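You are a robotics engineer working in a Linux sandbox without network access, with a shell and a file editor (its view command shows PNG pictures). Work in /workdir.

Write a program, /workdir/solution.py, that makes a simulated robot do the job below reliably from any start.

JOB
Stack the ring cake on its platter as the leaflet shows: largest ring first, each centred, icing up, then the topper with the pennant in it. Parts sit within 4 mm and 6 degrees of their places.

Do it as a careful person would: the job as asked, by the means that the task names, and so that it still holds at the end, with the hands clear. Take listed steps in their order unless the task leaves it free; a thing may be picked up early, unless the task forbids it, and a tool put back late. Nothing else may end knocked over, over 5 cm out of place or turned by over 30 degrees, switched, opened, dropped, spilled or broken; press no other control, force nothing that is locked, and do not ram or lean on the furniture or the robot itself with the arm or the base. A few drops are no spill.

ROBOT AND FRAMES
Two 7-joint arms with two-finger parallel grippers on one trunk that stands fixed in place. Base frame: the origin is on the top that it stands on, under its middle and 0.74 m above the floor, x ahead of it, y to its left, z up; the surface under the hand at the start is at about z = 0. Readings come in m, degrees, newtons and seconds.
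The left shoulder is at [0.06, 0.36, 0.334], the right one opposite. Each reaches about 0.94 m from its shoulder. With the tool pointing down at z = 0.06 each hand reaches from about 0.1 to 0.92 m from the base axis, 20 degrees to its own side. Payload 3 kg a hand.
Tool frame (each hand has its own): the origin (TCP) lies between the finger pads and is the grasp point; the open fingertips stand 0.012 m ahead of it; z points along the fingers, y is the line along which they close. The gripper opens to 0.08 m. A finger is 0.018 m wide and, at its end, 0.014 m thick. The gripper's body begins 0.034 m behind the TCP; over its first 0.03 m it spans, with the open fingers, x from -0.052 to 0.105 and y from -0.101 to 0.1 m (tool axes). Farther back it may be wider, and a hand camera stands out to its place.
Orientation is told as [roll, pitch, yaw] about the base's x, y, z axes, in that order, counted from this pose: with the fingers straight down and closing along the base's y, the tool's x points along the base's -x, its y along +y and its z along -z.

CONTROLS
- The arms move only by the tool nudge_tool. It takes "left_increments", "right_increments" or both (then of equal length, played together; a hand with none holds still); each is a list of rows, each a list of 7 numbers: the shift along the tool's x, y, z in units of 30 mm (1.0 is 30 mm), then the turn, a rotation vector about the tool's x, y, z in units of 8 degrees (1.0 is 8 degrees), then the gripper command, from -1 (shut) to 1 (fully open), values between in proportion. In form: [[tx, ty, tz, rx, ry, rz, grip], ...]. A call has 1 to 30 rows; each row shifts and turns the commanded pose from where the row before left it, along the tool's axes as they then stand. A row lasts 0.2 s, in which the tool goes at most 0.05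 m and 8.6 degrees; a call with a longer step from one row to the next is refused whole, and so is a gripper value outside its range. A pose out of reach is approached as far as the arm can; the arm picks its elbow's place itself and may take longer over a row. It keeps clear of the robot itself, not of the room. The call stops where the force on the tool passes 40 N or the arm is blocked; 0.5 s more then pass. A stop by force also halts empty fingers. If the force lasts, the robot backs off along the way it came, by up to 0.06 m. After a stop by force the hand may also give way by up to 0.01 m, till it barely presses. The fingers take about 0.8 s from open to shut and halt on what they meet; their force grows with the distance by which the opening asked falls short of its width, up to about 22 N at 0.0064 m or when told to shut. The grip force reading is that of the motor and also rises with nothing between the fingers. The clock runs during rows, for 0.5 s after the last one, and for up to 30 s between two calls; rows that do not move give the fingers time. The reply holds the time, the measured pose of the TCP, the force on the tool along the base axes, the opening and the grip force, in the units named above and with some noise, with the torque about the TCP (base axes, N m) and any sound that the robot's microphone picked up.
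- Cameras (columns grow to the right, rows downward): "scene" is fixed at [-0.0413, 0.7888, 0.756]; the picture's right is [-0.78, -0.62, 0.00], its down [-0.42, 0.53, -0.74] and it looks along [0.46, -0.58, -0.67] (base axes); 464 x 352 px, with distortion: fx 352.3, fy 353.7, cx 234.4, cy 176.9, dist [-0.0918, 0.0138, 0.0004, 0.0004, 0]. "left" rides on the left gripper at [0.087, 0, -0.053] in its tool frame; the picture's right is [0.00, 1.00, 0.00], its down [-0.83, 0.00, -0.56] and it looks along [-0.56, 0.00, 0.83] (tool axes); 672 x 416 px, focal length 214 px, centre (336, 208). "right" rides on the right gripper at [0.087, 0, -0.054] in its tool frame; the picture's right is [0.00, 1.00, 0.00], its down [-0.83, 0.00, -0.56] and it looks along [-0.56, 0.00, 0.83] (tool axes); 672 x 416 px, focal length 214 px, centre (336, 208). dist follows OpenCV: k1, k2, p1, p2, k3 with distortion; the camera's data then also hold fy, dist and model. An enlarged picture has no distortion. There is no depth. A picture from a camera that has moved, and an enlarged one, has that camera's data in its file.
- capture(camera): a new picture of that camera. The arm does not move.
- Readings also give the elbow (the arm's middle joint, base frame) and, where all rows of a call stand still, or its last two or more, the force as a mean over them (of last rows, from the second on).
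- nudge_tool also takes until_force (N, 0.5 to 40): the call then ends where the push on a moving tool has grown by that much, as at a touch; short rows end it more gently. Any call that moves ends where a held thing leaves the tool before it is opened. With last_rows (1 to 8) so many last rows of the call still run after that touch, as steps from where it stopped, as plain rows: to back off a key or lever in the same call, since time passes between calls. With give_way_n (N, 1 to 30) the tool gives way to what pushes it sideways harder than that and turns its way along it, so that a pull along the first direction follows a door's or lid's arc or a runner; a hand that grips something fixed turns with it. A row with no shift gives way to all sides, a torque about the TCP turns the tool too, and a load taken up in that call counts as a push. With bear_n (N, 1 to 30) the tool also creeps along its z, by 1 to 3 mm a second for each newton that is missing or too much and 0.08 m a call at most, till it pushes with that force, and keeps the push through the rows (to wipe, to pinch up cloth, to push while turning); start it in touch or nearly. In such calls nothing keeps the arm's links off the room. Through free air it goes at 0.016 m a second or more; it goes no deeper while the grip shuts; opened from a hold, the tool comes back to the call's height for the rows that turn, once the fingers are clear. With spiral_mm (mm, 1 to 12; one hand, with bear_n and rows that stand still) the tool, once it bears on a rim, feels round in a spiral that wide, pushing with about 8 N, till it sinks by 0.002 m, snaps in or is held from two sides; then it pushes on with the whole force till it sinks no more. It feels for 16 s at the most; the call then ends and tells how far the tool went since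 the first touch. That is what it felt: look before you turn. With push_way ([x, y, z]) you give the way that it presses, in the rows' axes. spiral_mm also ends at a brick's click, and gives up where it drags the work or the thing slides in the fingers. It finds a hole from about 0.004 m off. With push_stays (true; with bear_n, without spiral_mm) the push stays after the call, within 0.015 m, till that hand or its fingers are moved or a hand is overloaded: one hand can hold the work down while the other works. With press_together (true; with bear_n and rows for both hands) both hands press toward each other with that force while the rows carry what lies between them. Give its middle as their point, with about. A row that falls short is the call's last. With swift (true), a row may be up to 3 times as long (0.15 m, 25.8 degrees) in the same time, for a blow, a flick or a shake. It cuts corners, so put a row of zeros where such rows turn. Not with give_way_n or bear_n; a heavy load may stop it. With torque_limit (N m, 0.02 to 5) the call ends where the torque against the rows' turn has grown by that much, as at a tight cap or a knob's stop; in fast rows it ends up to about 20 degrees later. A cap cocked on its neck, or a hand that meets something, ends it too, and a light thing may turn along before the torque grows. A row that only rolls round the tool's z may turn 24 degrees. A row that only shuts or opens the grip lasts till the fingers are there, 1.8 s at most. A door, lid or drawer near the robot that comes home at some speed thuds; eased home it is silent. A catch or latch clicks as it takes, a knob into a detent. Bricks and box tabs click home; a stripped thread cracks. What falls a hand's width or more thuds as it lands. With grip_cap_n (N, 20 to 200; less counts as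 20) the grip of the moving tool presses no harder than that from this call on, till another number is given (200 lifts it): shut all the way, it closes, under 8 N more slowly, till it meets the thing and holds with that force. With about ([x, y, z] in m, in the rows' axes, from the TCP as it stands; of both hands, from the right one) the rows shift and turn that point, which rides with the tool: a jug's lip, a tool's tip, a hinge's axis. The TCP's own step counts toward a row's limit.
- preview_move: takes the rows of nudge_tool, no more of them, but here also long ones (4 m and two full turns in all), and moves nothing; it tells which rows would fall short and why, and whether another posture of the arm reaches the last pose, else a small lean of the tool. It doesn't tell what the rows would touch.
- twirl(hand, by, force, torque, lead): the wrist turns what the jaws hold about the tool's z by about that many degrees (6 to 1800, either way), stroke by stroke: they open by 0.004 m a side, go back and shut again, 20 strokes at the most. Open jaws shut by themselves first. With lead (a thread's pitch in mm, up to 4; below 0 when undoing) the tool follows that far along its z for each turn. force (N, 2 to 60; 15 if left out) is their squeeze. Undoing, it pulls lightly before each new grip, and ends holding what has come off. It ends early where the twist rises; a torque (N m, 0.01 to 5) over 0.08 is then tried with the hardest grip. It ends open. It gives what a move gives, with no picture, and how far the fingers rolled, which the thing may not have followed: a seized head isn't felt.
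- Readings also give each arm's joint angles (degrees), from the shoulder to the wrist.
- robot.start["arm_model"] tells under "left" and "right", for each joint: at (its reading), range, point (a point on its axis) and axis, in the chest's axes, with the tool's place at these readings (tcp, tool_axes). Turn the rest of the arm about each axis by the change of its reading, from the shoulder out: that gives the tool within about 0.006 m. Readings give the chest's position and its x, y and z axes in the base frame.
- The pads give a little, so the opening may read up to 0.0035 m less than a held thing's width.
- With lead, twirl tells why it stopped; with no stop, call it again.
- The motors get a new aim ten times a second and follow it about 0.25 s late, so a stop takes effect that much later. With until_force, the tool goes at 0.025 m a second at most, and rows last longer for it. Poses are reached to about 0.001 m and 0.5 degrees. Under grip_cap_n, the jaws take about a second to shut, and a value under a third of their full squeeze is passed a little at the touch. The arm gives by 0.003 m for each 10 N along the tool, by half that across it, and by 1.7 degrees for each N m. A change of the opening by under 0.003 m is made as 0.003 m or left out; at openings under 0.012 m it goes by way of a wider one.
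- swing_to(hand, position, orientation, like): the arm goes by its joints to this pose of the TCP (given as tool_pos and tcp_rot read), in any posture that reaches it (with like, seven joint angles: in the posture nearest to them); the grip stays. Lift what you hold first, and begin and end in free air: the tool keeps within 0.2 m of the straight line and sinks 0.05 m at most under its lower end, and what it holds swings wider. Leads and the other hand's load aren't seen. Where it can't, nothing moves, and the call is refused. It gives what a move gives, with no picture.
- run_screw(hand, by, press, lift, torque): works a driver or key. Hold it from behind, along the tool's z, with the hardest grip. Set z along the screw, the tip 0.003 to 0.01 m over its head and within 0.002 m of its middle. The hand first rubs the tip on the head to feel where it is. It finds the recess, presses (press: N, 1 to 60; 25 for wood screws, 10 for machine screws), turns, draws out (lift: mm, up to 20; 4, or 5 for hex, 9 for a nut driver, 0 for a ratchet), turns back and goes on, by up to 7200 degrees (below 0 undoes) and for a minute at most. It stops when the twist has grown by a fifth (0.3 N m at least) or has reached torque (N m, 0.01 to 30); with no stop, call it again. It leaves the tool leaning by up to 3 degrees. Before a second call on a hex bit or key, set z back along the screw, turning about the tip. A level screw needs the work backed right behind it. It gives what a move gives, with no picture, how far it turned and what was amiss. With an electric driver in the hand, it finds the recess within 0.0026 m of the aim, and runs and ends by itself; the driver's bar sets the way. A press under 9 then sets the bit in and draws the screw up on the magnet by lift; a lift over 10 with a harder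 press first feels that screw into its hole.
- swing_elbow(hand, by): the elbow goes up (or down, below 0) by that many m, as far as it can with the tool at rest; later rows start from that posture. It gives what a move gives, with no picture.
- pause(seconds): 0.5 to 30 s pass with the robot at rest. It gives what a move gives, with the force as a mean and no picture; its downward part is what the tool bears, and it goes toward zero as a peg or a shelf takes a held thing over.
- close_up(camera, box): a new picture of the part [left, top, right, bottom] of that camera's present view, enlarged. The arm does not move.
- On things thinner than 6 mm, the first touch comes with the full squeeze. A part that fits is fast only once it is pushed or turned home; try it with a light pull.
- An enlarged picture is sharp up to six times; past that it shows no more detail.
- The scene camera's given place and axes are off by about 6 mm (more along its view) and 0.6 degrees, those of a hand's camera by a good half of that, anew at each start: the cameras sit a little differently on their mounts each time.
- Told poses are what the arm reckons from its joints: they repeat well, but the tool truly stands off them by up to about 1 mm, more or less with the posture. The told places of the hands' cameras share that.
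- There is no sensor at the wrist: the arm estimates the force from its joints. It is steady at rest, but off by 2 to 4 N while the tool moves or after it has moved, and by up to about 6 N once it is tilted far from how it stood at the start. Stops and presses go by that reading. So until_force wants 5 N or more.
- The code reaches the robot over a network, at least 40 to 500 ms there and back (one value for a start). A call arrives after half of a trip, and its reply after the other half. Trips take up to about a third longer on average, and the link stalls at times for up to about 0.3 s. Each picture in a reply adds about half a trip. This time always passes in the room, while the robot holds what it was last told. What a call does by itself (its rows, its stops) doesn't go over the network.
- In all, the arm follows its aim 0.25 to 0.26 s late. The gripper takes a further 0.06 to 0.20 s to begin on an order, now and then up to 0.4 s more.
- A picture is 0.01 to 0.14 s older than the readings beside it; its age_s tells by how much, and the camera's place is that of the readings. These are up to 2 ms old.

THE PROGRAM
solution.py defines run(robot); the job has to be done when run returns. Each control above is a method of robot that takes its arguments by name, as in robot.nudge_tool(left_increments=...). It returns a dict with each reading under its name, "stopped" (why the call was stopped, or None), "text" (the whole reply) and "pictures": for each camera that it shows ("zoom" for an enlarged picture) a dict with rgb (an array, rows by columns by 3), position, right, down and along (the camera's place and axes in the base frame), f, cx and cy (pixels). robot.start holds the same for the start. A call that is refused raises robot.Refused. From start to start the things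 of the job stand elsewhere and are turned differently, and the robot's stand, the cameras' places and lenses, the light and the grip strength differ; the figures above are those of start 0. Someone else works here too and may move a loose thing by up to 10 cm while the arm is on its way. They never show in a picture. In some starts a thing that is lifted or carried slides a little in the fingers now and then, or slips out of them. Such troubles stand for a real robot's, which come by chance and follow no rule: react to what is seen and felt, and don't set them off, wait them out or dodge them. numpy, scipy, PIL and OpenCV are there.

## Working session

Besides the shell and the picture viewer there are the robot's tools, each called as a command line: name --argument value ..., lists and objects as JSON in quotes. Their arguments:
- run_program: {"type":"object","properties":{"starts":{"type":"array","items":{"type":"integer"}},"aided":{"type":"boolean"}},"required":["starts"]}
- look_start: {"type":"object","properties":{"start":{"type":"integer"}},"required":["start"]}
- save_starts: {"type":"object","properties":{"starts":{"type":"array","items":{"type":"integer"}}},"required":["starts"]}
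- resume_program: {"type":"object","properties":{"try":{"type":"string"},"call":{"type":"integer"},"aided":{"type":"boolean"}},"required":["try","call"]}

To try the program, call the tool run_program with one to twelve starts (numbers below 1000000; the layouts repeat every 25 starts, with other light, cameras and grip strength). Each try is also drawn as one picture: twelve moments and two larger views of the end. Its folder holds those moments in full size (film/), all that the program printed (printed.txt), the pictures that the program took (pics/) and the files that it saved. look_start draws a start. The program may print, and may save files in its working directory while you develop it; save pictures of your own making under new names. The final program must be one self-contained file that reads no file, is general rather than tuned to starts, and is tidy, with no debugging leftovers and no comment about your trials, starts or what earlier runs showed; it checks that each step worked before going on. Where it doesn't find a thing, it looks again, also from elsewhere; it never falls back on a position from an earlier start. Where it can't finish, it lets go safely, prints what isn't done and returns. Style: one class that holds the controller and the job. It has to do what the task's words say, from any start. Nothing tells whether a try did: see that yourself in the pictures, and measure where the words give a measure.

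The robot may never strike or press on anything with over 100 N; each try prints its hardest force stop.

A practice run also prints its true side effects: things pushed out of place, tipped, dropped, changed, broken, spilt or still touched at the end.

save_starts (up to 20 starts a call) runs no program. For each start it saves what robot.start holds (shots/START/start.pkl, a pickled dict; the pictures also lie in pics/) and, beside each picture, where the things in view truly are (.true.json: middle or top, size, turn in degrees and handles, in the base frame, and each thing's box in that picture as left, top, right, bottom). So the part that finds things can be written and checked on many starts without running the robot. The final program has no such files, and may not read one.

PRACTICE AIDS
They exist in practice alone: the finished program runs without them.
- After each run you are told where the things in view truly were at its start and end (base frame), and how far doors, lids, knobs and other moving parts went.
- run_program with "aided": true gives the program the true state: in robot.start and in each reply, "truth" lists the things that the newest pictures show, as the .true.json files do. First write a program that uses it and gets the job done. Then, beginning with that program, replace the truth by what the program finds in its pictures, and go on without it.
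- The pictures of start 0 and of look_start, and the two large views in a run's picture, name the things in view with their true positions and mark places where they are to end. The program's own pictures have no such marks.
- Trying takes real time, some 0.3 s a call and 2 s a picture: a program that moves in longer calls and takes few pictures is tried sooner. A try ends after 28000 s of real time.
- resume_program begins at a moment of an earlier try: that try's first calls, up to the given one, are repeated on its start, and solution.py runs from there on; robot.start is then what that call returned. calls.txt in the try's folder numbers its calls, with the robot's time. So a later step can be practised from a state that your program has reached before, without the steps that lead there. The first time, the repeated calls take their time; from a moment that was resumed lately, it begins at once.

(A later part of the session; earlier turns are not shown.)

View /workdir/m1.png

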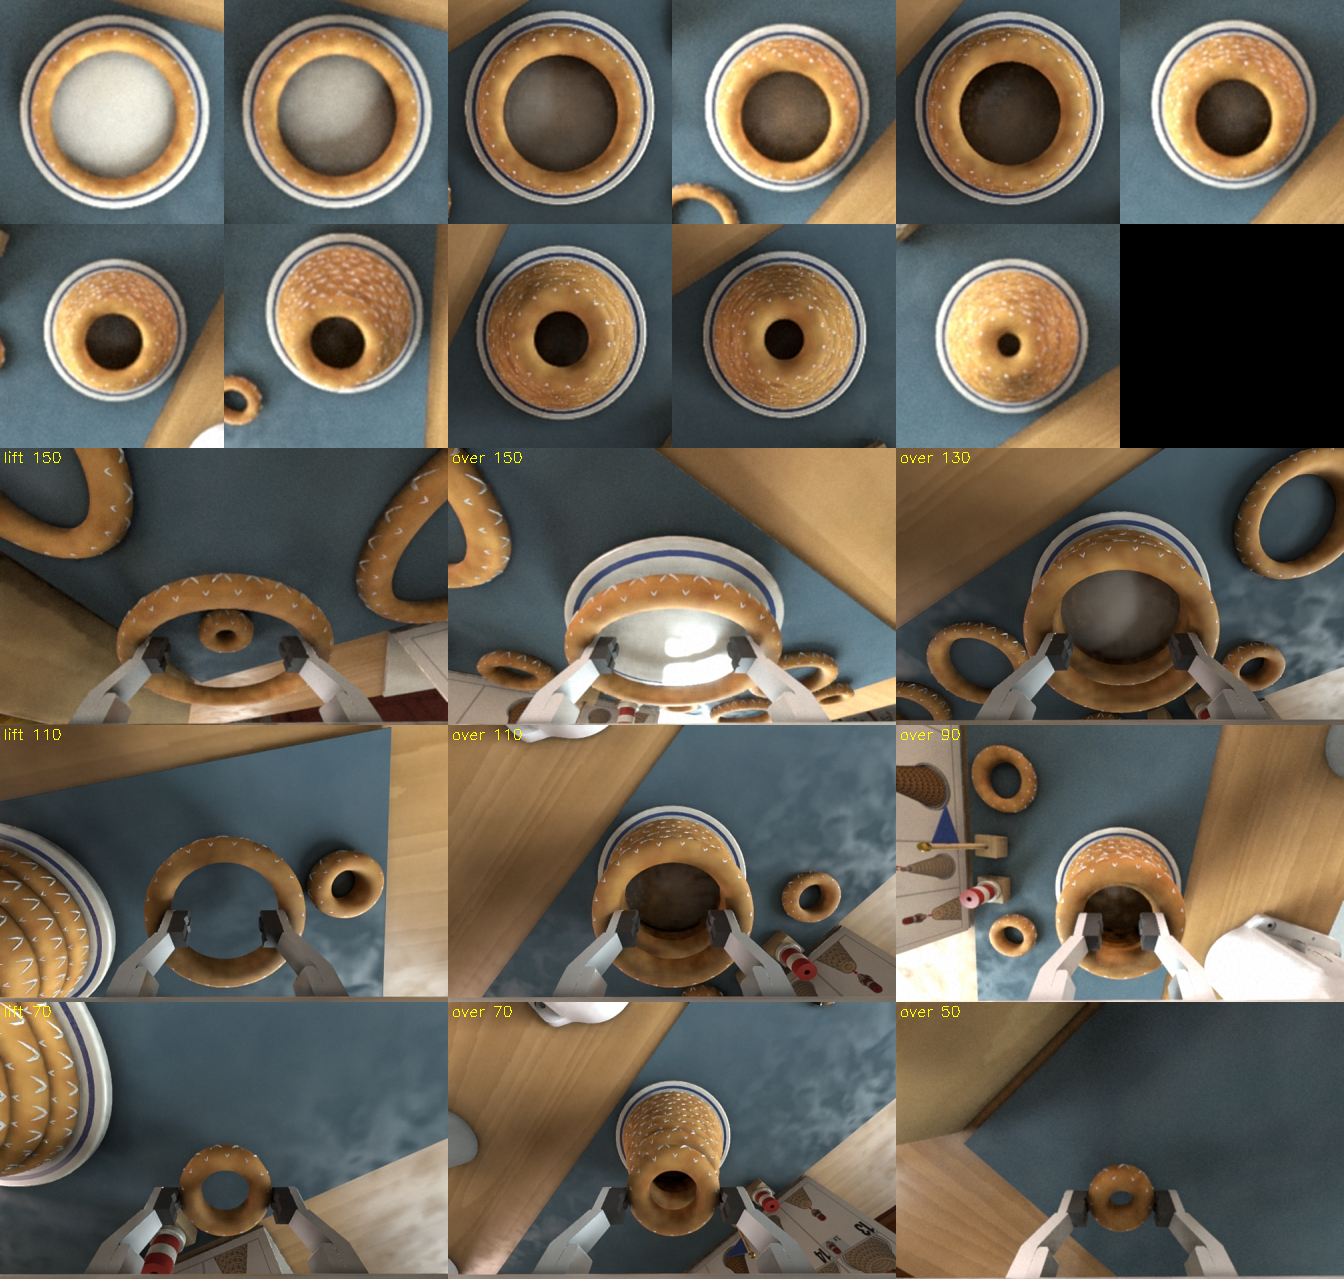

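```bash
cd /workdir && ls && cat job.py
```

```text
__pycache__
aid1.py
an11.py
an12.py
col.py
d0.pkl
dev.py
dev0.py
fake.py
job.py
job_old.py
lay.py
m0.npy
m0.png
m1.png
meas.py
meas2.py
mon.py
mont.py
pics
runs
shots
solution.py
start0
t1.py
vis.py
vw.py
"""Stacks a ring cake on its platter and crowns it with the topper and the pennant."""
import cv2
import numpy as np
from scipy.spatial.transform import Rotation

UP = np.array([0.0, 0.0, 1.0])
FINGERS_DOWN = np.diag([-1.0, 1.0, -1.0])
HANDS = ("right", "left")
SIDE = {"right": -1, "left": 1}
SWING_HEIGHT = 0.32

RINGS = tuple(range(150, 40, -10))
RING_HEIGHT = 0.01325
RING_WALL = 0.0168
PLATTER_RADIUS = 0.089
PLATTER_HEIGHT = 0.020
TOPPER_HEIGHT = 0.031
PEG_LENGTH = 0.010
PENNANT_LENGTH = 0.085
TIP_AHEAD = 0.012
FINGER_HALF = 0.009
FINGER_THICK = 0.01345


def frame(position, rotation=None):
    pose = np.eye(4)
    pose[:3, 3] = position
    if rotation is not None:
        pose[:3, :3] = rotation
    return pose


def turn(vector):
    return Rotation.from_rotvec(vector).as_matrix()


def facing(yaw, pitch=0.0):
    return Rotation.from_euler("yz", [pitch, yaw], degrees=True).as_matrix() @ FINGERS_DOWN


def raised(pose, height):
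    return frame(height * UP) @ pose


def place_points(pose, points):
    return points @ pose[:3, :3].T + pose[:3, 3]


def circle(radius, height, count):
    angle = np.linspace(0, 2 * np.pi, count, endpoint=False)
    return np.c_[radius * np.cos(angle), radius * np.sin(angle), np.full(count, height)]


class RingCake:
    def __init__(self, robot):
        self.robot = robot
        self.readings = robot.start
        chest = np.array(robot.start["chest position"])
        self.shoulder = {h: chest + robot.start["arm_model"][h]["point"][0] for h in HANDS}
        self.aim = {h: self.tool(h) for h in HANDS}
        self.opening = {h: 0.08 for h in HANDS}
        self.held = {h: None for h in HANDS}
        self.working = set(HANDS)
        self.things = {}
        self.fixtures = np.zeros((0, 4))
        self.board_z = 0.005

    # ------------------------------------------------------------------ controller

    def tool(self, hand):
        rotation = Rotation.from_euler("xyz", self.readings[hand + "_tcp_rot"], degrees=True)
        return frame(self.readings[hand + "_tool_pos"], rotation.as_matrix() @ FINGERS_DOWN)

    def nudge(self, hand, rows, **options):
        self.readings = self.robot.nudge_tool(**{hand + "_increments": rows}, **options)
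        return self.readings["stopped"]

    def move(self, hand, path, step=0.04, settle=1, **options):
        grip = self.opening[hand] / 0.04 - 1
        rows, poses, last = [], [], self.aim[hand]
        for goal in path:
            shift = goal[:3, 3] - last[:3, 3]
            spin = Rotation.from_matrix(last[:3, :3].T @ goal[:3, :3]).as_rotvec()
            length = max(np.linalg.norm(shift) / step, np.degrees(np.linalg.norm(spin)) / 8.3)
            count = int(np.ceil(length - 1e-6))
            for _ in range(count):
                rows.append([*(last[:3, :3].T @ shift / count / 0.03), *(np.degrees(spin) / count / 8), grip])
                last = frame(last[:3, 3] + shift / count, last[:3, :3] @ turn(spin / count))
                poses.append(last)
        rows += [[0.0] * 6 + [grip]] * settle
        poses += [last] * settle
        for first in range(0, len(rows), 30):
            stopped = self.nudge(hand, np.array(rows[first:first + 30]).tolist(), **options)
            self.aim[hand] = poses[first:first + 30][-1]
            if stopped or np.linalg.norm((self.tool(hand) - self.aim[hand])[:3, 3]) > 0.004:
                self.aim[hand] = self.tool(hand)
                return False
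        return True

    def set_opening(self, hand, width):
        self.opening[hand] = width
        if self.nudge(hand, [[0.0] * 6 + [float(width / 0.04 - 1)]] * 2):
            self.aim[hand] = self.tool(hand)
        return self.readings[hand + "_gripper_width"], self.readings[hand + "_gripper_force"]

    def posture(self, hand, pose):
        axis = pose[:3, 2]
        flange = pose[:3, 3] - 0.207 * axis - self.shoulder[hand]
        outward = pose[:3, :3].T @ flange
        across = np.hypot(*outward[:2]) - 0.088
        roll = (SIDE[hand] * np.degrees(np.arctan2(-outward[1], -outward[0])) + 225) % 360 - 225
        return across, np.hypot(across, outward[2]), roll

    def ease(self, hand, pose):
        across, span, roll = self.posture(hand, pose)
        near = min(across - 0.195, span - 0.222) / 0.03
        return min(near, (0.709 - span) / 0.06, (roll + 180) / 70, (95 - roll) / 50, 1.0)

    # ------------------------------------------------------------------ room

    def shape(self, name):
        if name in RINGS:
            parts = [(circle(name / 2000 - RING_WALL / 2, RING_HEIGHT / 2, name // 3), RING_WALL / 2)]
        elif name == "platter":
            parts = [(circle(radius, -0.01, count), 0.01) for radius, count in ((0.08, 60), (0.05, 20), (0.02, 8))]
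        elif name == "topper":
            parts = [(circle(0.011, 0.003, 10), 0.005), (np.outer([0.001, 0.012, 0.022], UP), 0.012)]
        else:
            flag = [[0, -out, z] for z in (0.058, 0.065, 0.072) for out in np.arange(0.006, 0.04, 0.006)]
            parts = [(np.outer(np.arange(0.004, 0.082, 0.004), UP), 0.0045), (np.array(flag), 0.004)]
        return np.vstack([np.c_[points, np.full(len(points), radius)] for points, radius in parts])

    def obstacles(self, *ignored):
        balls = [self.fixtures]
        for name, pose in self.things.items():
            if name not in ignored:
                shape = self.shape(name)
                balls.append(np.c_[place_points(pose, shape[:, :3]), shape[:, 3]])
        return np.vstack(balls)

    def hand_boxes(self, opening, load=None):
        spans = [(-0.02, 0.02, -0.102, 0.102, -0.11, -0.034), (-0.055, 0.03, -0.018, 0.018, -0.11, -0.05),
                 (0.02, 0.118, -0.016, 0.016, -0.1, -0.048), (-0.05, 0.05, -0.05, 0.093, -0.3, -0.11)]
        for side in (1, -1):
            for half, thick, back, front in ((0.009, 0.014, -0.008, TIP_AHEAD), (0.0105, 0.021, -0.02, -0.008),
                                             (0.0105, 0.026, -0.034, -0.02)):
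                spans.append((-half, half, *sorted((side * opening / 2, side * (opening / 2 + thick))), back, front))
        spans = np.array(spans)
        centres, halves = (spans[:, ::2] + spans[:, 1::2]) / 2, (spans[:, 1::2] - spans[:, ::2]) / 2
        if load:
            shape = self.shape(load[0])[::2]
            centres = np.vstack([centres, place_points(load[1], shape[:, :3])])
            halves = np.vstack([halves, 0.8 * np.repeat(shape[:, 3:], 3, axis=1)])
        return centres, halves

    def clearance(self, pose, boxes, balls):
        local = (balls[:, :3] - pose[:3, 3]) @ pose[:3, :3]
        near = (np.abs(local[:, :2]).max(1) < 0.18) & (local[:, 2] < 0.14)
        outside = np.abs(local[near, None] - boxes[0]) - boxes[1]
        gaps = np.linalg.norm(np.maximum(outside, 0), axis=2) + np.minimum(outside.max(2), 0) - balls[near, 3:]
        return gaps.min(initial=0.05)

    def travel(self, hand, goal):
        for other in self.working - {hand}:
            self.park(other)
        self.working.add(hand)
        return self.swing(hand, goal)

    def swing(self, hand, goal):
        start, above = (raised(pose, max(0, SWING_HEIGHT - pose[2, 3])) for pose in (self.aim[hand], goal))
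        self.move(hand, [start], step=0.048, settle=0)
        flange = above[:3, 3] - 0.207 * above[:3, 2] - self.shoulder[hand]
        like = [-SIDE[hand] * np.degrees(np.arctan2(flange[1], flange[0])), 0, 0, 120, 0, 60, self.posture(hand, above)[2]]
        angles = Rotation.from_matrix(above[:3, :3] @ FINGERS_DOWN).as_euler("xyz", degrees=True)
        try:
            self.readings = self.robot.swing_to(hand=hand, position=above[:3, 3].tolist(), orientation=angles.tolist(),
                                                like=[float(angle) for angle in like])
        except self.robot.Refused:
            return self.cross(hand, goal)
        self.aim[hand] = self.tool(hand) if self.readings["stopped"] else above
        return self.move(hand, [goal], step=0.048)

    def cross(self, hand, goal):
        start, load, base = self.aim[hand], self.held[hand], self.shoulder[hand]
        ends = np.array([start[:3, 3], goal[:3, 3]]) - base
        swing = np.radians(SIDE[hand] * (self.posture(hand, goal)[2] - self.posture(hand, start)[2]))
        swing += np.diff(np.arctan2(ends[:, 1], ends[:, 0]))[0]
        lean = Rotation.from_matrix((turn(swing * UP) @ start[:3, :3]).T @ goal[:3, :3]).as_rotvec()
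        step = 0.028 if load else 0.04
        count = int(max(np.linalg.norm((ends[1] - ends[0])[:2]) / step,
                        np.degrees(np.hypot(swing, np.linalg.norm(lean))) / 7.5)) + 1
        nearest = min(0.34, *np.hypot(ends[:, 0], ends[:, 1]))
        boxes = self.hand_boxes(self.opening[hand], load)
        balls = self.obstacles(load and load[0])
        margin, floor = (0.012, 0.028) if load else (0.025, 0.05)
        path = []
        for part in np.linspace(0, 1, count + 1):
            point = ends[0] + part * (ends[1] - ends[0])
            point[:2] *= max(1, nearest / np.hypot(*point[:2]))
            pose = frame(base + point, turn(part * swing * UP) @ start[:3, :3] @ turn(part * lean))
            if load:
                pose[2, 3] = min(start[2, 3], goal[2, 3])
            lowest = (place_points(pose, boxes[0])[:, 2] - boxes[1] @ np.abs(pose[2, :3])).min()
            pose[2, 3] += max(0, self.board_z + floor - lowest)
            while self.clearance(pose, boxes, balls) < margin and pose[2, 3] < 0.4:
                pose[2, 3] += 0.005
            path.append(pose)
        heights = np.array([pose[2, 3] for pose in path])
        heights = np.max([heights, np.r_[heights[1:], 0], np.r_[0, heights[:-1]]], axis=0)
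        heights = np.minimum(np.maximum.accumulate(heights), np.maximum.accumulate(heights[::-1])[::-1])
        for pose, height in zip(path, heights):
            pose[2, 3] = height
        return self.move(hand, path + [goal], step=0.04 if load else 0.048)

    def park(self, hand):
        base = self.shoulder[hand]
        self.working.discard(hand)
        return self.swing(hand, frame(base + [0.3, 0.26 * SIDE[hand], 0.04], facing(0)))

    def view_pose(self, hand, eye, pitch):
        best, best_score = None, -np.inf
        boxes, balls = self.hand_boxes(self.opening[hand]), self.obstacles()
        roll = self.posture(hand, self.aim[hand])[2]
        for yaw in range(0, 360, 15):
            rotation = facing(yaw, pitch)
            pose = frame(eye - rotation @ [0.087, 0, -0.053], rotation)
            ease = self.ease(hand, pose)
            score = ease - abs(self.posture(hand, pose)[2] - roll) / 180
            if ease > 0 and score > best_score and self.clearance(pose, boxes, balls) > 0.025:
                best, best_score = pose, score
        return best

    # ------------------------------------------------------------------ planning

    def seat(self, name):
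        platter = self.things["platter"][:3, 3]
        if name in RINGS:
            return frame(platter + RINGS.index(name) * RING_HEIGHT * UP)
        if name == "topper":
            return frame([*self.things[RINGS[-1]][:2, 3], platter[2] + len(RINGS) * RING_HEIGHT])
        return frame(self.things["topper"][:3, 3] + 0.012 * UP)

    def grip_plan(self, name):
        """Returns the opening to arrive with, the opening that holds, and the fingers' offset from the axis."""
        if name == "topper":
            return 0.042, 0.017, 0.0
        if name == "pennant":
            return 0.024, 0.0, 0.0
        if name <= 70:
            return min(0.08, name / 1000 + 0.018), name / 1000 - 0.005, 0.0
        hole = name / 2000 - RING_WALL
        reach = min(np.sqrt(hole ** 2 - FINGER_HALF ** 2), 0.0507)
        touch = 2 * (reach - FINGER_THICK)
        return touch - 0.013, touch + 0.0024, np.sqrt(hole ** 2 - reach ** 2) - FINGER_HALF

    def grasp(self, name, position, yaw, pitch):
        rotation = facing(yaw, pitch)
        if name not in RINGS:
            return frame(position + (TOPPER_HEIGHT - 0.002 if name == "topper" else 0.071) * UP, rotation)
        lean = np.radians(pitch)
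        back = TIP_AHEAD + (FINGER_HALF * np.sin(lean) - 0.0065) / np.cos(lean)
        return frame(position + 0.008 * UP - back * rotation[:, 2] + self.grip_plan(name)[2] * facing(yaw)[:, 0], rotation)

    def grip_choices(self, hand, name, position, pitch, balls):
        boxes = self.hand_boxes(self.grip_plan(name)[0])
        balls = balls[np.linalg.norm(balls[:, :2] - position[:2], axis=1) < 0.25]
        choices = []
        for yaw in ((90, 270) if name == "pennant" else range(0, 360, 10)):
            grasp = self.grasp(name, position, yaw, pitch)
            ease = min(self.ease(hand, grasp), self.ease(hand, raised(grasp, 0.05)))
            if ease > 0:
                room = min(self.clearance(raised(grasp, z), boxes, balls) for z in (0, 0.03, 0.07))
                if room > 0.001:
                    choices.append((ease + 2 * min(room / 0.012, 1), self.posture(hand, grasp)[2], grasp))
        return choices

    def plan(self, name):
        best, best_score = None, -np.inf
        places = self.things[name][:3, 3], self.seat(name)[:3, 3]
        stack = [ring for ring in RINGS if np.hypot(*(self.things[ring][:2, 3] - places[1][:2])) < 0.01] + ["platter"]
        balls = [self.obstacles(name, *(stack if np.hypot(*(place - places[1])[:2]) < 0.02 else [])) for place in places]
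        for hand in HANDS:
            roll = self.posture(hand, self.aim[hand])[2]
            for pitch in (0, 10, 18, 24) if name != "pennant" else (0,):
                picks, drops = (self.grip_choices(hand, name, place, pitch, near) for place, near in zip(places, balls))
                for pick_score, pick_roll, grasp in picks:
                    for drop_score, drop_roll, release in drops:
                        twist = abs(drop_roll - pick_roll)
                        if twist > 150 or (name == "pennant" and grasp[:3, 0] @ release[:3, 0] < 0.99):
                            continue
                        score = pick_score + drop_score - twist / 150 - abs(pick_roll - roll) / 500 - pitch / 25
                        score -= abs(places[0][1] - self.shoulder[hand][1])
                        if score > best_score:
                            best, best_score = (hand, grasp, release), score
        return best

    # ------------------------------------------------------------------ handling

    def take_hold(self, hand, name):
        free, hold, _ = self.grip_plan(name)
        if hold < free:
            width, force = self.set_opening(hand, hold)
            return force > 0.6 if name in RINGS else width > hold + 0.003
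        for asked in (hold, min(hold + 0.0031, 0.08)):
            if asked - self.set_opening(hand, asked)[0] > 0.001:
                return True
        return False

    def let_go(self, hand, name):
        self.held[hand] = None
        self.set_opening(hand, self.grip_plan(name)[0])
        self.move(hand, [raised(self.aim[hand], 0.03)], step=0.015, settle=0)

    def pick(self, hand, name, grasp):
        self.opening[hand] = self.grip_plan(name)[0]
        for height in (0.075, 0.024):
            before = self.things[name][:3, 3].copy()
            target = raised(grasp, height)
            if not (self.travel(hand, target) if height > 0.05 else self.move(hand, [target])):
                return False
            if not self.see(hand, name, "look%d" % (height * 1000)):
                return False
            shift = self.things[name][:3, 3] - before
            if np.linalg.norm(shift) > 0.006:
                return False
            grasp = frame([*shift[:2], 0]) @ grasp
        self.move(hand, [raised(grasp, 0.017)], settle=0)
        if not self.move(hand, [grasp], step=0.003, until_force=6):
            self.move(hand, [raised(self.aim[hand], 0.04)])
            return False
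        if not self.take_hold(hand, name):
            self.let_go(hand, name)
            return False
        self.held[hand] = (name, np.linalg.inv(self.tool(hand)) @ self.things[name])
        for _ in range(3):
            if self.move(hand, [raised(grasp, 0.028)], step=0.012):
                break
        return self.see_held(hand, "lift")

    def over_seat(self, hand, rotation, gap):
        """The pose of the hand in which what it holds stands upright, that far above its seat."""
        name, held = self.held[hand]
        rotation = turn(np.cross(rotation @ held[:3, 2], UP)) @ rotation
        return frame(self.seat(name)[:3, 3] + gap * UP - rotation @ held[:3, 3], rotation)

    def put(self, hand, name, release):
        target = lambda gap: self.over_seat(hand, release[:3, :3], gap)
        depth = {"topper": PEG_LENGTH, "pennant": 0.019}.get(name, 0)
        for _ in range(8):
            arrived = self.cross(hand, target(depth + 0.014))
            if not self.see_held(hand, "over"):
                return False
            if arrived:
                break
        self.before_lowering(hand, name, target)
        for _ in range(4):
            if self.move(hand, [target(depth + 0.006)], settle=0):
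                break
        for _ in range(4):
            if self.move(hand, [target(0.0005)], step=0.002, until_force=5) or "force" in str(self.readings["stopped"]):
                break
        self.at_release(hand, name)
        self.let_go(hand, name)
        return True

    def check_view(self, hand, name):
        centre = self.things[name][:3, 3]
        for h in (hand, "right"):
            pose = self.view_pose(h, np.r_[centre[:2], max(0.3, centre[2] + 0.2)], 22)
            if pose is not None:
                self.travel(h, pose)
                return self.see(h, name, "check")

    def seated(self, name):
        offset = (self.things[name] - self.seat(name))[:3, 3]
        return np.hypot(*offset[:2]) < 0.0025 and abs(offset[2]) < 0.005

    def install(self, name):
        for _ in range(6):
            if self.seated(name):
                return True
            plan = self.plan(name)
            if plan is None:
                return False
            hand, grasp, release = plan
            self.note("plan", name, hand, None, grasp, release)
            if self.pick(hand, name, grasp) and self.put(hand, name, release):
                self.things[name] = self.seat(name)
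                self.check_view(hand, name)
            else:
                self.recover(hand, name)
        return self.seated(name)

    def run(self):
        self.survey()
        for name in (*RINGS, "topper", "pennant"):
            if not self.install(name):
                print("not done:", name)
                break
        for hand in list(self.working):
            self.park(hand)
```

```bash
cd /workdir && cat dev.py && cat vis.py && cat fake.py && cat mon.py
```

```text
import sys,pickle,time; sys.path.insert(0,'/workdir')
from job import *
def key(t):
    k=t['name'].split()[-1]
    return k
class Spy:
    """logs every call; keeps the truth"""
    def __init__(s,robot):
        s.r=robot; s.start=robot.start; s.Refused=robot.Refused; s.log=[]; s.T={}; s.tag=''; s.held=None; s.time=0; s.last=robot.start; s.upd('start',robot.start,{})
    def upd(s,m,r,kw):
        if 'time' in r: s.time=r['time']; s.last=r
        for t in r.get('truth',[]):
            k=key(t)
            if k=='ring': k=int(round(max(t['size'])*100)*10)
            if k in s.T and k!=s.held and k not in('t-shirt',) and np.linalg.norm(np.subtract(t['centre'],s.T[k]['centre']))>.0025: print('   MOVED',k,s.T[k]['centre'],t['centre'],'tilt',t.get('tilt'),m,s.time,'L',s.last['left_tool_pos'],'R',s.last['right_tool_pos'])
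            s.T[k]=t
        if r.get('stopped') or r.get('heard') or 'out of reach' in r.get('text',''): print('   !',s.time,m,str(r.get('stopped'))[:110],r.get('heard'),[l[:200] for l in r.get('text','').split('\n') if 'out of reach' in l][:1] or '')
        s.log.append(dict(m=m,tag=s.tag,r={k:v for k,v in r.items() if k not in('text','truth','pictures')},pictures=r.get('pictures'),T=dict(s.T),held=s.held,last={k:v for k,v in s.last.items() if k.startswith(('left','right','time'))}))
    def __getattr__(s,m):
        f=getattr(s.r,m)
        def call(**kw):
            try: r=f(**kw)
            except s.Refused as e: print('   REFUSED',m,kw if m=='swing_to' else '',e); raise
            s.upd(m,r,kw); return r
        return call
class Aided(RingCake):
    def true(s,k):
        t=s.robot.T[k]; c=np.array(t['centre'],float)
        if k in RINGS: c[2]-=.0068
        elif k=='platter': c[2]+=.01
        elif k=='topper': c[2]-=.0105
        else: c+=[0,.0185 if True else 0,-.042]
        return frame(c)
    def note(s,w,name,hand,goal,grasp,release):
        f=lambda T:(T[:3,3].round(3).tolist(),round(np.degrees(np.arctan2(-T[1,0],-T[0,0]))),round(np.degrees(np.arccos(min(1,-T[2,2])))))
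        print(name,hand,'relay' if goal is not None else '',f(grasp),f(release),s.robot.time)
    def pic(s,h,tag):
        s.robot.tag=tag; s.lp=s.robot.capture(camera=h)['pictures'][h]; s.robot.tag=''
    def zoom(s,h,tag,P,k):
        p=s.lp; d=P-p['position']; z=d@p['along']; u=p['cx']+p['f']*(d@p['right'])/z; v=p['cy']+p['f']*(d@p['down'])/z
        u=np.clip(u,336/k,672-336/k); v=np.clip(v,208/k,416-208/k); s.robot.tag='zoom '+tag
        s.robot.close_up(camera=h,box=[float(u-336/k),float(v-208/k),float(u+336/k),float(v+208/k)]); s.robot.tag=''
    def see(s,h,name,tag):
        s.pic(h,'%s %s'%(tag,name))
        if name not in RINGS: s.zoom(h,'%s %s'%(tag,name),s.things[name][:3,3]+(.02 if name=='topper' else .045)*UP,3 if name=='topper' else 2)
        for k in s.things: s.things[k]=s.true(k)
        if tag=='check': print('   placed',((s.things[name]-s.seat(name))[:3,3]*1000).round(),s.robot.T[name]['tilt'],s.robot.T[name]['foot_top_z'],s.robot.T[name]['yaw'])
        return True
    def take_hold(s,h,name):
        s.robot.held=name; ok=super().take_hold(h,name); s.g=(s.opening[h],s.readings[h+'_gripper_width'],s.readings[h+'_gripper_force']); return ok
    def let_go(s,h,name):
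        super().let_go(h,name); s.robot.held=None
    def see_held(s,h,tag):
        name=s.held[h][0]; s.pic(h,'%s %s'%(tag,name)); T=s.true(name); rel=np.linalg.inv(s.tool(h))@T
        if name not in RINGS: s.zoom(h,'%s %s'%(tag,name),T[:3,3]+(.005 if name=='topper' else .02)*UP,3)
        d=(rel-s.held[h][1])[:3,3]*1000
        print('   ',tag,s.g if tag=='lift' else '',d.round(1),'tilt',s.robot.T[name]['tilt'],s.readings[h+'_gripper_width'],s.readings[h+'_gripper_force'],s.robot.time)
        s.things[name]=T
        if np.linalg.norm(d)>20:
            print('   LOST',name,s.robot.T[name],s.tool(h)[:3,3]); s.held[h]=None; return False
        if name!='pennant' and np.linalg.norm(d)>1.5: s.held[h]=(name,rel)
        return True
    def recover(s,h,name):
        if s.held[h] is None and s.opening[h]!=s.grip_plan(name)[0]:
            s.let_go(h,name); s.things[name]=s.true(name)
            pose=s.view_pose(h,np.r_[s.things[name][:2,3],.3],22)
            if pose is not None: s.travel(h,pose); s.pic(h,'lost %s'%name)
            s.pic('scene','lost scene'); s.things[name]=s.true(name); print('   now',s.robot.T[name])
            t=s.robot.T[name]['tilt']
            if 12<t<168 or (name not in RINGS and t>12): raise Stop
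    def before_lowering(s,h,name,target):
        if name in RINGS: return
        o='left'; P=s.seat(name)[:3,3]+(.005 if name=='topper' else .025)*UP
        R=facing(-135,-37); look=R@[-.56,0,.83]
        pose=frame(P-.26*look-R@[.087,0,-.053],R); s.opening[o]=.08
        s.cross(o,pose); s.pic(o,'side %s'%name); s.zoom(o,'side %s'%name,P,6 if name=='topper' else 4); s.P=P
        s.move(h,[target(.013 if name=='topper' else .023)]); s.zoom(o,'side2 %s'%name,P,6); lp=s.lp
        s.pic(h,'near %s'%name); s.zoom(h,'near %s'%name,P,4 if name=='topper' else 6); s.lp=lp
    def at_release(s,h,name):
        if name in RINGS: return
        print('   release at',s.tool(h)[:3,3],s.readings[h+'_wrist_force'],s.robot.T[name]); s.zoom('left','in %s'%name,s.P,4)
        s.held[h]=None; s.set_opening(h,s.grip_plan(name)[0]); s.zoom('left','released %s'%name,s.P,3); print('   released',s.robot.T[name]); s.park('left')
    def seated(s,name):
        if name=='pennant': return np.linalg.norm((s.things[name]-s.seat(name))[:2,3])<.03 and s.things[name][2,3]>.15
        return super().seated(name)
    def survey(s):
        by=[s.robot.T[k]['centre'][1]+d for k,d in(('board',0),(150,.35),(140,.17),('topper',-.13),(120,.09),(110,-.29)) if k in s.robot.T][0]
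        s.board=((.195,by-.44),(.525,by+.44))
        Y,Z=np.meshgrid(np.arange(by-.44,by+.44,.015),np.arange(0,.27,.015)); A=np.c_[.535+.5*Z.ravel(),Y.ravel(),Z.ravel(),0*Z.ravel()]
        A=A[np.abs(A[:,1]-by)<.23]
        X,Z=np.meshgrid(np.arange(.2,.53,.015),np.arange(0,.15,.015)); B=np.c_[X.ravel(),by-.445+0*X.ravel(),Z.ravel(),0*Z.ravel()]
        s.fixtures=np.vstack([A,B])
        for h in('left','right'): s.park(h)
        for h,sg in(('left',1),('right',-1)):
            V={'left':(([.42,.34,.26],0,22),([.42,.40,.17],-110,10),([.42,.30,.15],70,0)),'right':(([.40,-.08,.26],0,22),([.38,-.1,.17],110,10),([.38,.1,.15],-70,0))}[h]
            for p,yaw,pitch in V:
                s.travel(h,frame(p,facing(yaw,pitch))); s.pic(h,'survey')
        for k in(*RINGS,'platter','topper','pennant'): s.things[k]=s.true(k)
        s.fixtures=np.vstack([s.fixtures,[[*s.things['topper'][:2,3],.005,.024],[*s.things['pennant'][:2,3],.01,.018]]])
class Stop(Exception): pass
def run(robot):
    sys.stdout=open('out.txt','w',buffering=1); spy=Spy(robot); j=Aided(spy)
    try: j.run()
    except Stop: print('STOP')
    finally: pickle.dump(spy.log,open('log.pkl','wb'))
import pickle,numpy as np,cv2
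from job import *
SEC=(0.0087,0.0067,0.005)
def make_view(p,hand):
    rgb=p['rgb'].astype(np.float32)
    eye=frame(p['position'],Rotation.from_matrix(np.c_[p['right'],p['down'],p['along']]).as_matrix())
    return dict(rgb=rgb,eye=eye,f=p['f'],c=np.array([p['cx'],p['cy']])-.5,hand=hand)
def project(v,eye,P):
    q=(P-eye[:3,3])@eye[:3,:3]
    return v['c']+v['f']*q[...,:2]/np.maximum(q[...,2:],1e-3),q
def ring_outline(D,C):
    a,b,r=SEC; n=max(48,int(D*.8)); th=np.tile(np.linspace(0,2*np.pi,n,endpoint=False),2); sg=np.repeat([1,-1],n)
    er=np.c_[np.cos(th),np.sin(th),0*th]; Rc=D/2000+.00035-a
    A=er@C-Rc; B=C[2]-RING_HEIGHT/2; ph=np.arctan2(B,A)+sg*np.pi/2
    for _ in range(2):
        h=(a-r)*abs(np.cos(ph))+(b-r)*abs(np.sin(ph))+r
        ph=np.arctan2(B,A)+sg*np.arccos(np.clip(h/np.hypot(A,B),-1,1))
    N=np.cos(ph)[:,None]*er+np.outer(np.sin(ph),UP)
    P=(Rc+(a-r)*np.sign(np.cos(ph)))[:,None]*er+np.outer(RING_HEIGHT/2+(b-r)*np.sign(np.sin(ph)),UP)+r*N
    return P,N
def edges(v,eye,name,pose,reach):
    inv=np.linalg.inv(pose); P,N=ring_outline(name,place_points(inv,eye[:3,3])); P=place_points(pose,P); N=N@inv[:3,:3]
    u,q=project(v,eye,P); n=(N@eye[:3,:3])[:,:2]; n/=np.linalg.norm(n,axis=1)[:,None]
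    t=np.arange(-reach-2.5,reach+2.6,.5); S=(u[:,None]+t[:,None]*n[:,None]).astype(np.float32)
    c=cv2.remap(v['rgb'],S[...,0],S[...,1],cv2.INTER_LINEAR,borderValue=(np.nan,)*3)
    w=(c[...,0]-c[...,2])/(c.sum(2)+20); drop=np.nan_to_num(w[:,:-10]+w[:,2:-8]-w[:,8:-2]-w[:,10:])/2
    drop*=np.nan_to_num(w[:,:-10])>.2
    k=np.argmax(drop*(1-.3*(t[5:-5]/reach)**2),1); i=np.arange(len(k)); win=c[i[:,None],k[:,None]+np.arange(11)]
    d=win[:,:2].mean(1)-win[:,-2:].mean(1); d=np.c_[d[:,0]-d[:,2],0*k,d[:,2]-d[:,0]]
    g=-np.diff((win*d[:,None]).sum(2),axis=1); g=np.maximum(g-.4*g.max(1)[:,None],0)
    off=t[k]+(g@(np.arange(10)*.5+.25))/(g.sum(1)+1e-9)
    ok=(drop[i,k]>.15)&(q[:,2]>.02)&np.isfinite(off)
    G=v['f']/q[:,2:]*np.c_[n,-(n*q[:,:2]).sum(1)/q[:,2]]@eye[:3,:3].T
    return P[ok],G[ok],off[ok],(u+off[:,None]*n)[ok],len(P)
def step(x,pose,axis):
    R=turn(x[3:6]); M=np.eye(3)+x[6]*np.outer(axis,axis)
    return frame(pose[:3,3]+x[:3],R@M@pose[:3,:3])
def fit(views,things,mount,cal=False,reaches=(8,5,3,2,2)):
    names=list(things); n=7*len(names); x=np.zeros(n+12)
    sig=np.r_[np.concatenate([things[k][1] for k in names]),np.tile([.004]*3+[.007]*3,2) if cal else np.full(12,1e-9)]
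    for reach in reaches:
        J=[];r=[];info={}
        for iv,v in enumerate(views):
            m=n+6*HANDS.index(v['hand']); eye=v['eye']@mount[v['hand']]@frame(x[m:m+3],turn(x[m+3:m+6]))
            for i,k in enumerate(names):
                pose=step(x[7*i:],things[k][0],things[k][2])
                if (pose[:3,3]-eye[:3,3])@eye[:3,2]<.04: continue
                P,G,off,px,tot=edges(v,eye,k,pose,reach)
                if len(P)<12: continue
                j=np.zeros((len(P),n+12)); d=P-pose[:3,3]; ax=things[k][2]
                j[:,7*i:7*i+7]=np.c_[G,np.cross(d,G),(G@ax)*(d@ax)]
                j[:,m:m+6]=-np.c_[G@eye[:3,:3],np.cross(P-eye[:3,3],G)@eye[:3,:3]]
                J.append(j); r.append(off); info[iv,k]=(px,off,tot)
        if not J: return None
        J=np.vstack(J)*sig; r=np.concatenate(r); dx=np.zeros(n+12)
        for _ in range(4):
            w=1/(1+((r-J@dx)/(.25*reach))**2)/1.0
            H=(J.T*w)@J+np.eye(n+12); dx=np.linalg.solve(H,(J.T*w)@r-x/sig)
        x+=dx*sig
    if cal:
        for i,h in enumerate(HANDS): m=n+6*i; mount[h]=mount[h]@frame(x[m:m+3],turn(x[m+3:m+6]))
    return {k:(step(x[7*i:],things[k][0],things[k][2]),x[7*i:7*i+7]) for i,k in enumerate(names)},info,x[n:]
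def true(e,k):
    c=np.array(e['T'][k]['centre'],float); c[2]-=.0068; return frame(c)
def hand_of(e): return [h for h in HANDS if h in e['pictures']][0]
def tool_of(e,h): return frame(e['last'][h+'_tool_pos'],Rotation.from_euler('xyz',e['last'][h+'_tcp_rot'],degrees=True).as_matrix()@FINGERS_DOWN)
def calib(L):
    E=[e for e in L if e['tag']=='survey']; V=[make_view(e['pictures'][hand_of(e)],hand_of(e)) for e in E]; mount={h:np.eye(4) for h in HANDS}
    th={k:(true(E[-1],k),[.01,.01,.0003,1e-9,1e-9,1e-9,1e-9],UP) for k in RINGS}
    out,info,m=fit(V,th,mount,True,(10,6,4,3,2,2))
    return mount,out,info,m,th
"""kinematic stand-in for dry runs of the planner"""
import pickle,json,sys,numpy as np,time
from dev import *
class Fake:
    class Refused(Exception): pass
    def __init__(s,k):
        s.start=pickle.load(open(f'shots/{k}/start.pkl','rb')); s.r={k:v for k,v in s.start.items() if k!='pictures'}
        T={}
        for c in('scene','left','right'):
            for kk in (k,):
                d=json.load(open(f'shots/{kk}/pics/000_{c}.true.json')); d=d if isinstance(d,list) else d.get('things',d)
                for t in d:
                    if 'size' in t: T[(t['name'],round(max(t['size']),2))]=t
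        s.T=list(T.values()); s.start['truth']=[dict(t) for t in s.T]; s.hold=None; s.t=0; s.trace=[]
    def pose(s,h): return frame(s.r[h+'_tool_pos'],Rotation.from_euler('xyz',s.r[h+'_tcp_rot'],degrees=True).as_matrix()@FINGERS_DOWN)
    def nudge_tool(s,**kw):
        h='left' if 'left_increments' in kw else 'right'; P=s.pose(h); assert len(kw[h+'_increments'])<=30
        for r in kw[h+'_increments']:
            assert np.linalg.norm(r[:3])*.03<=.05 and np.linalg.norm(r[3:6])*8<=8.6 and abs(r[6])<=1,r
            P=P@frame(np.array(r[:3])*.03,turn(np.radians(r[3:6])*8)); s.t+=.2; s.trace.append((h,P))
            w=(r[6]+1)*.04; name=s.spy.held
            if name and (h=='right' or name in RINGS) and abs(w-s.j.grip_plan(name)[0])>1e-4:
                t=[t for t in s.T if (key(t)==name or(key(t)=='ring' and round(max(t['size'])*1000)==name))][0]
                if s.hold is None: s.hold=np.linalg.inv(P)@frame(t['centre'])
                t['centre']=(P@s.hold)[:3,3].round(4).tolist()
            elif h=='right' or name in RINGS or not name: s.hold=None
        s.t+=.8; s.r.update({h+'_tool_pos':P[:3,3].round(5).tolist(),h+'_tcp_rot':Rotation.from_matrix(P[:3,:3]@FINGERS_DOWN).as_euler('xyz',degrees=True).tolist(),h+'_gripper_width':{'topper':.024,'pennant':.006}.get(s.spy.held,w-.0015),h+'_gripper_force':9,'time':round(s.t,1),'stopped':None,'truth':[dict(t) for t in s.T]}); return dict(s.r)
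    def swing_to(s,hand,position,orientation,like):
        s.r.update({hand+'_tool_pos':position,hand+'_tcp_rot':orientation,'stopped':None}); s.t+=2; return dict(s.r)
    def capture(s,camera): return {'pictures':{camera:s.start['pictures'][camera]}}
    def close_up(s,**kw): return {}
if __name__=='__main__':
    f=Fake(int(sys.argv[1])); print(len(f.T)); spy=Spy(f); f.spy=spy; j=Aided(spy); f.j=j; t0=time.time(); j.run(); print(time.time()-t0,f.t)
    for h in HANDS:
        A=np.array([j.posture(h,P) for hh,P in f.trace if hh==h]); print(h,A.min(0),A.max(0))
import pickle,sys,cv2,numpy as np,re
def sheet(path,pat,out='m1.png',cols=3,w=448,maxn=12):
    L=pickle.load(open(path,'rb')); ims=[]
    for e in L:
        if e['pictures'] and re.search(pat,e['tag']):
            p=list(e['pictures'].values())[0]; im=cv2.resize(p['rgb'],(w,int(w*416/672)),interpolation=cv2.INTER_AREA)[...,::-1].copy()
            cv2.putText(im,e['tag'],(3,14),0,.5,(0,255,255),1); ims.append(im)
    ims=ims[:maxn]
    while len(ims)%cols: ims.append(0*ims[0])
    cv2.imwrite(out,np.vstack([np.hstack(ims[i:i+cols]) for i in range(0,len(ims),cols)]))
if __name__=='__main__': sheet(sys.argv[1],sys.argv[2],'m1.png',*map(int,sys.argv[3:]))
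```

```bash
cd /workdir && python3 mon.py runs/015_start5/log.pkl survey 2 672 6 && ls runs shots | head -80
```

```text
runs:
003_start0
004_start0
005_start0
006_start0
007_start0
007_start1
007_start2
008_start0
008_start1
008_start2
009_start0
009_start1
009_start2
009_start3
009_start4
009_start5
009_start6
009_start7
009_start8
009_start9
010_start0
010_start5
011_start0
011_start1
011_start10
011_start3
011_start5
011_start6
011_start7
011_start8
012_start0
012_start3
012_start5
013_start1
013_start5
014_start0
015_start0
015_start3
015_start5
015_start8

shots:
0
1
10
11
12
13
14
15
16
17
18
19
2
20
21
22
23
24
3
4
5
6
7
8
9
```

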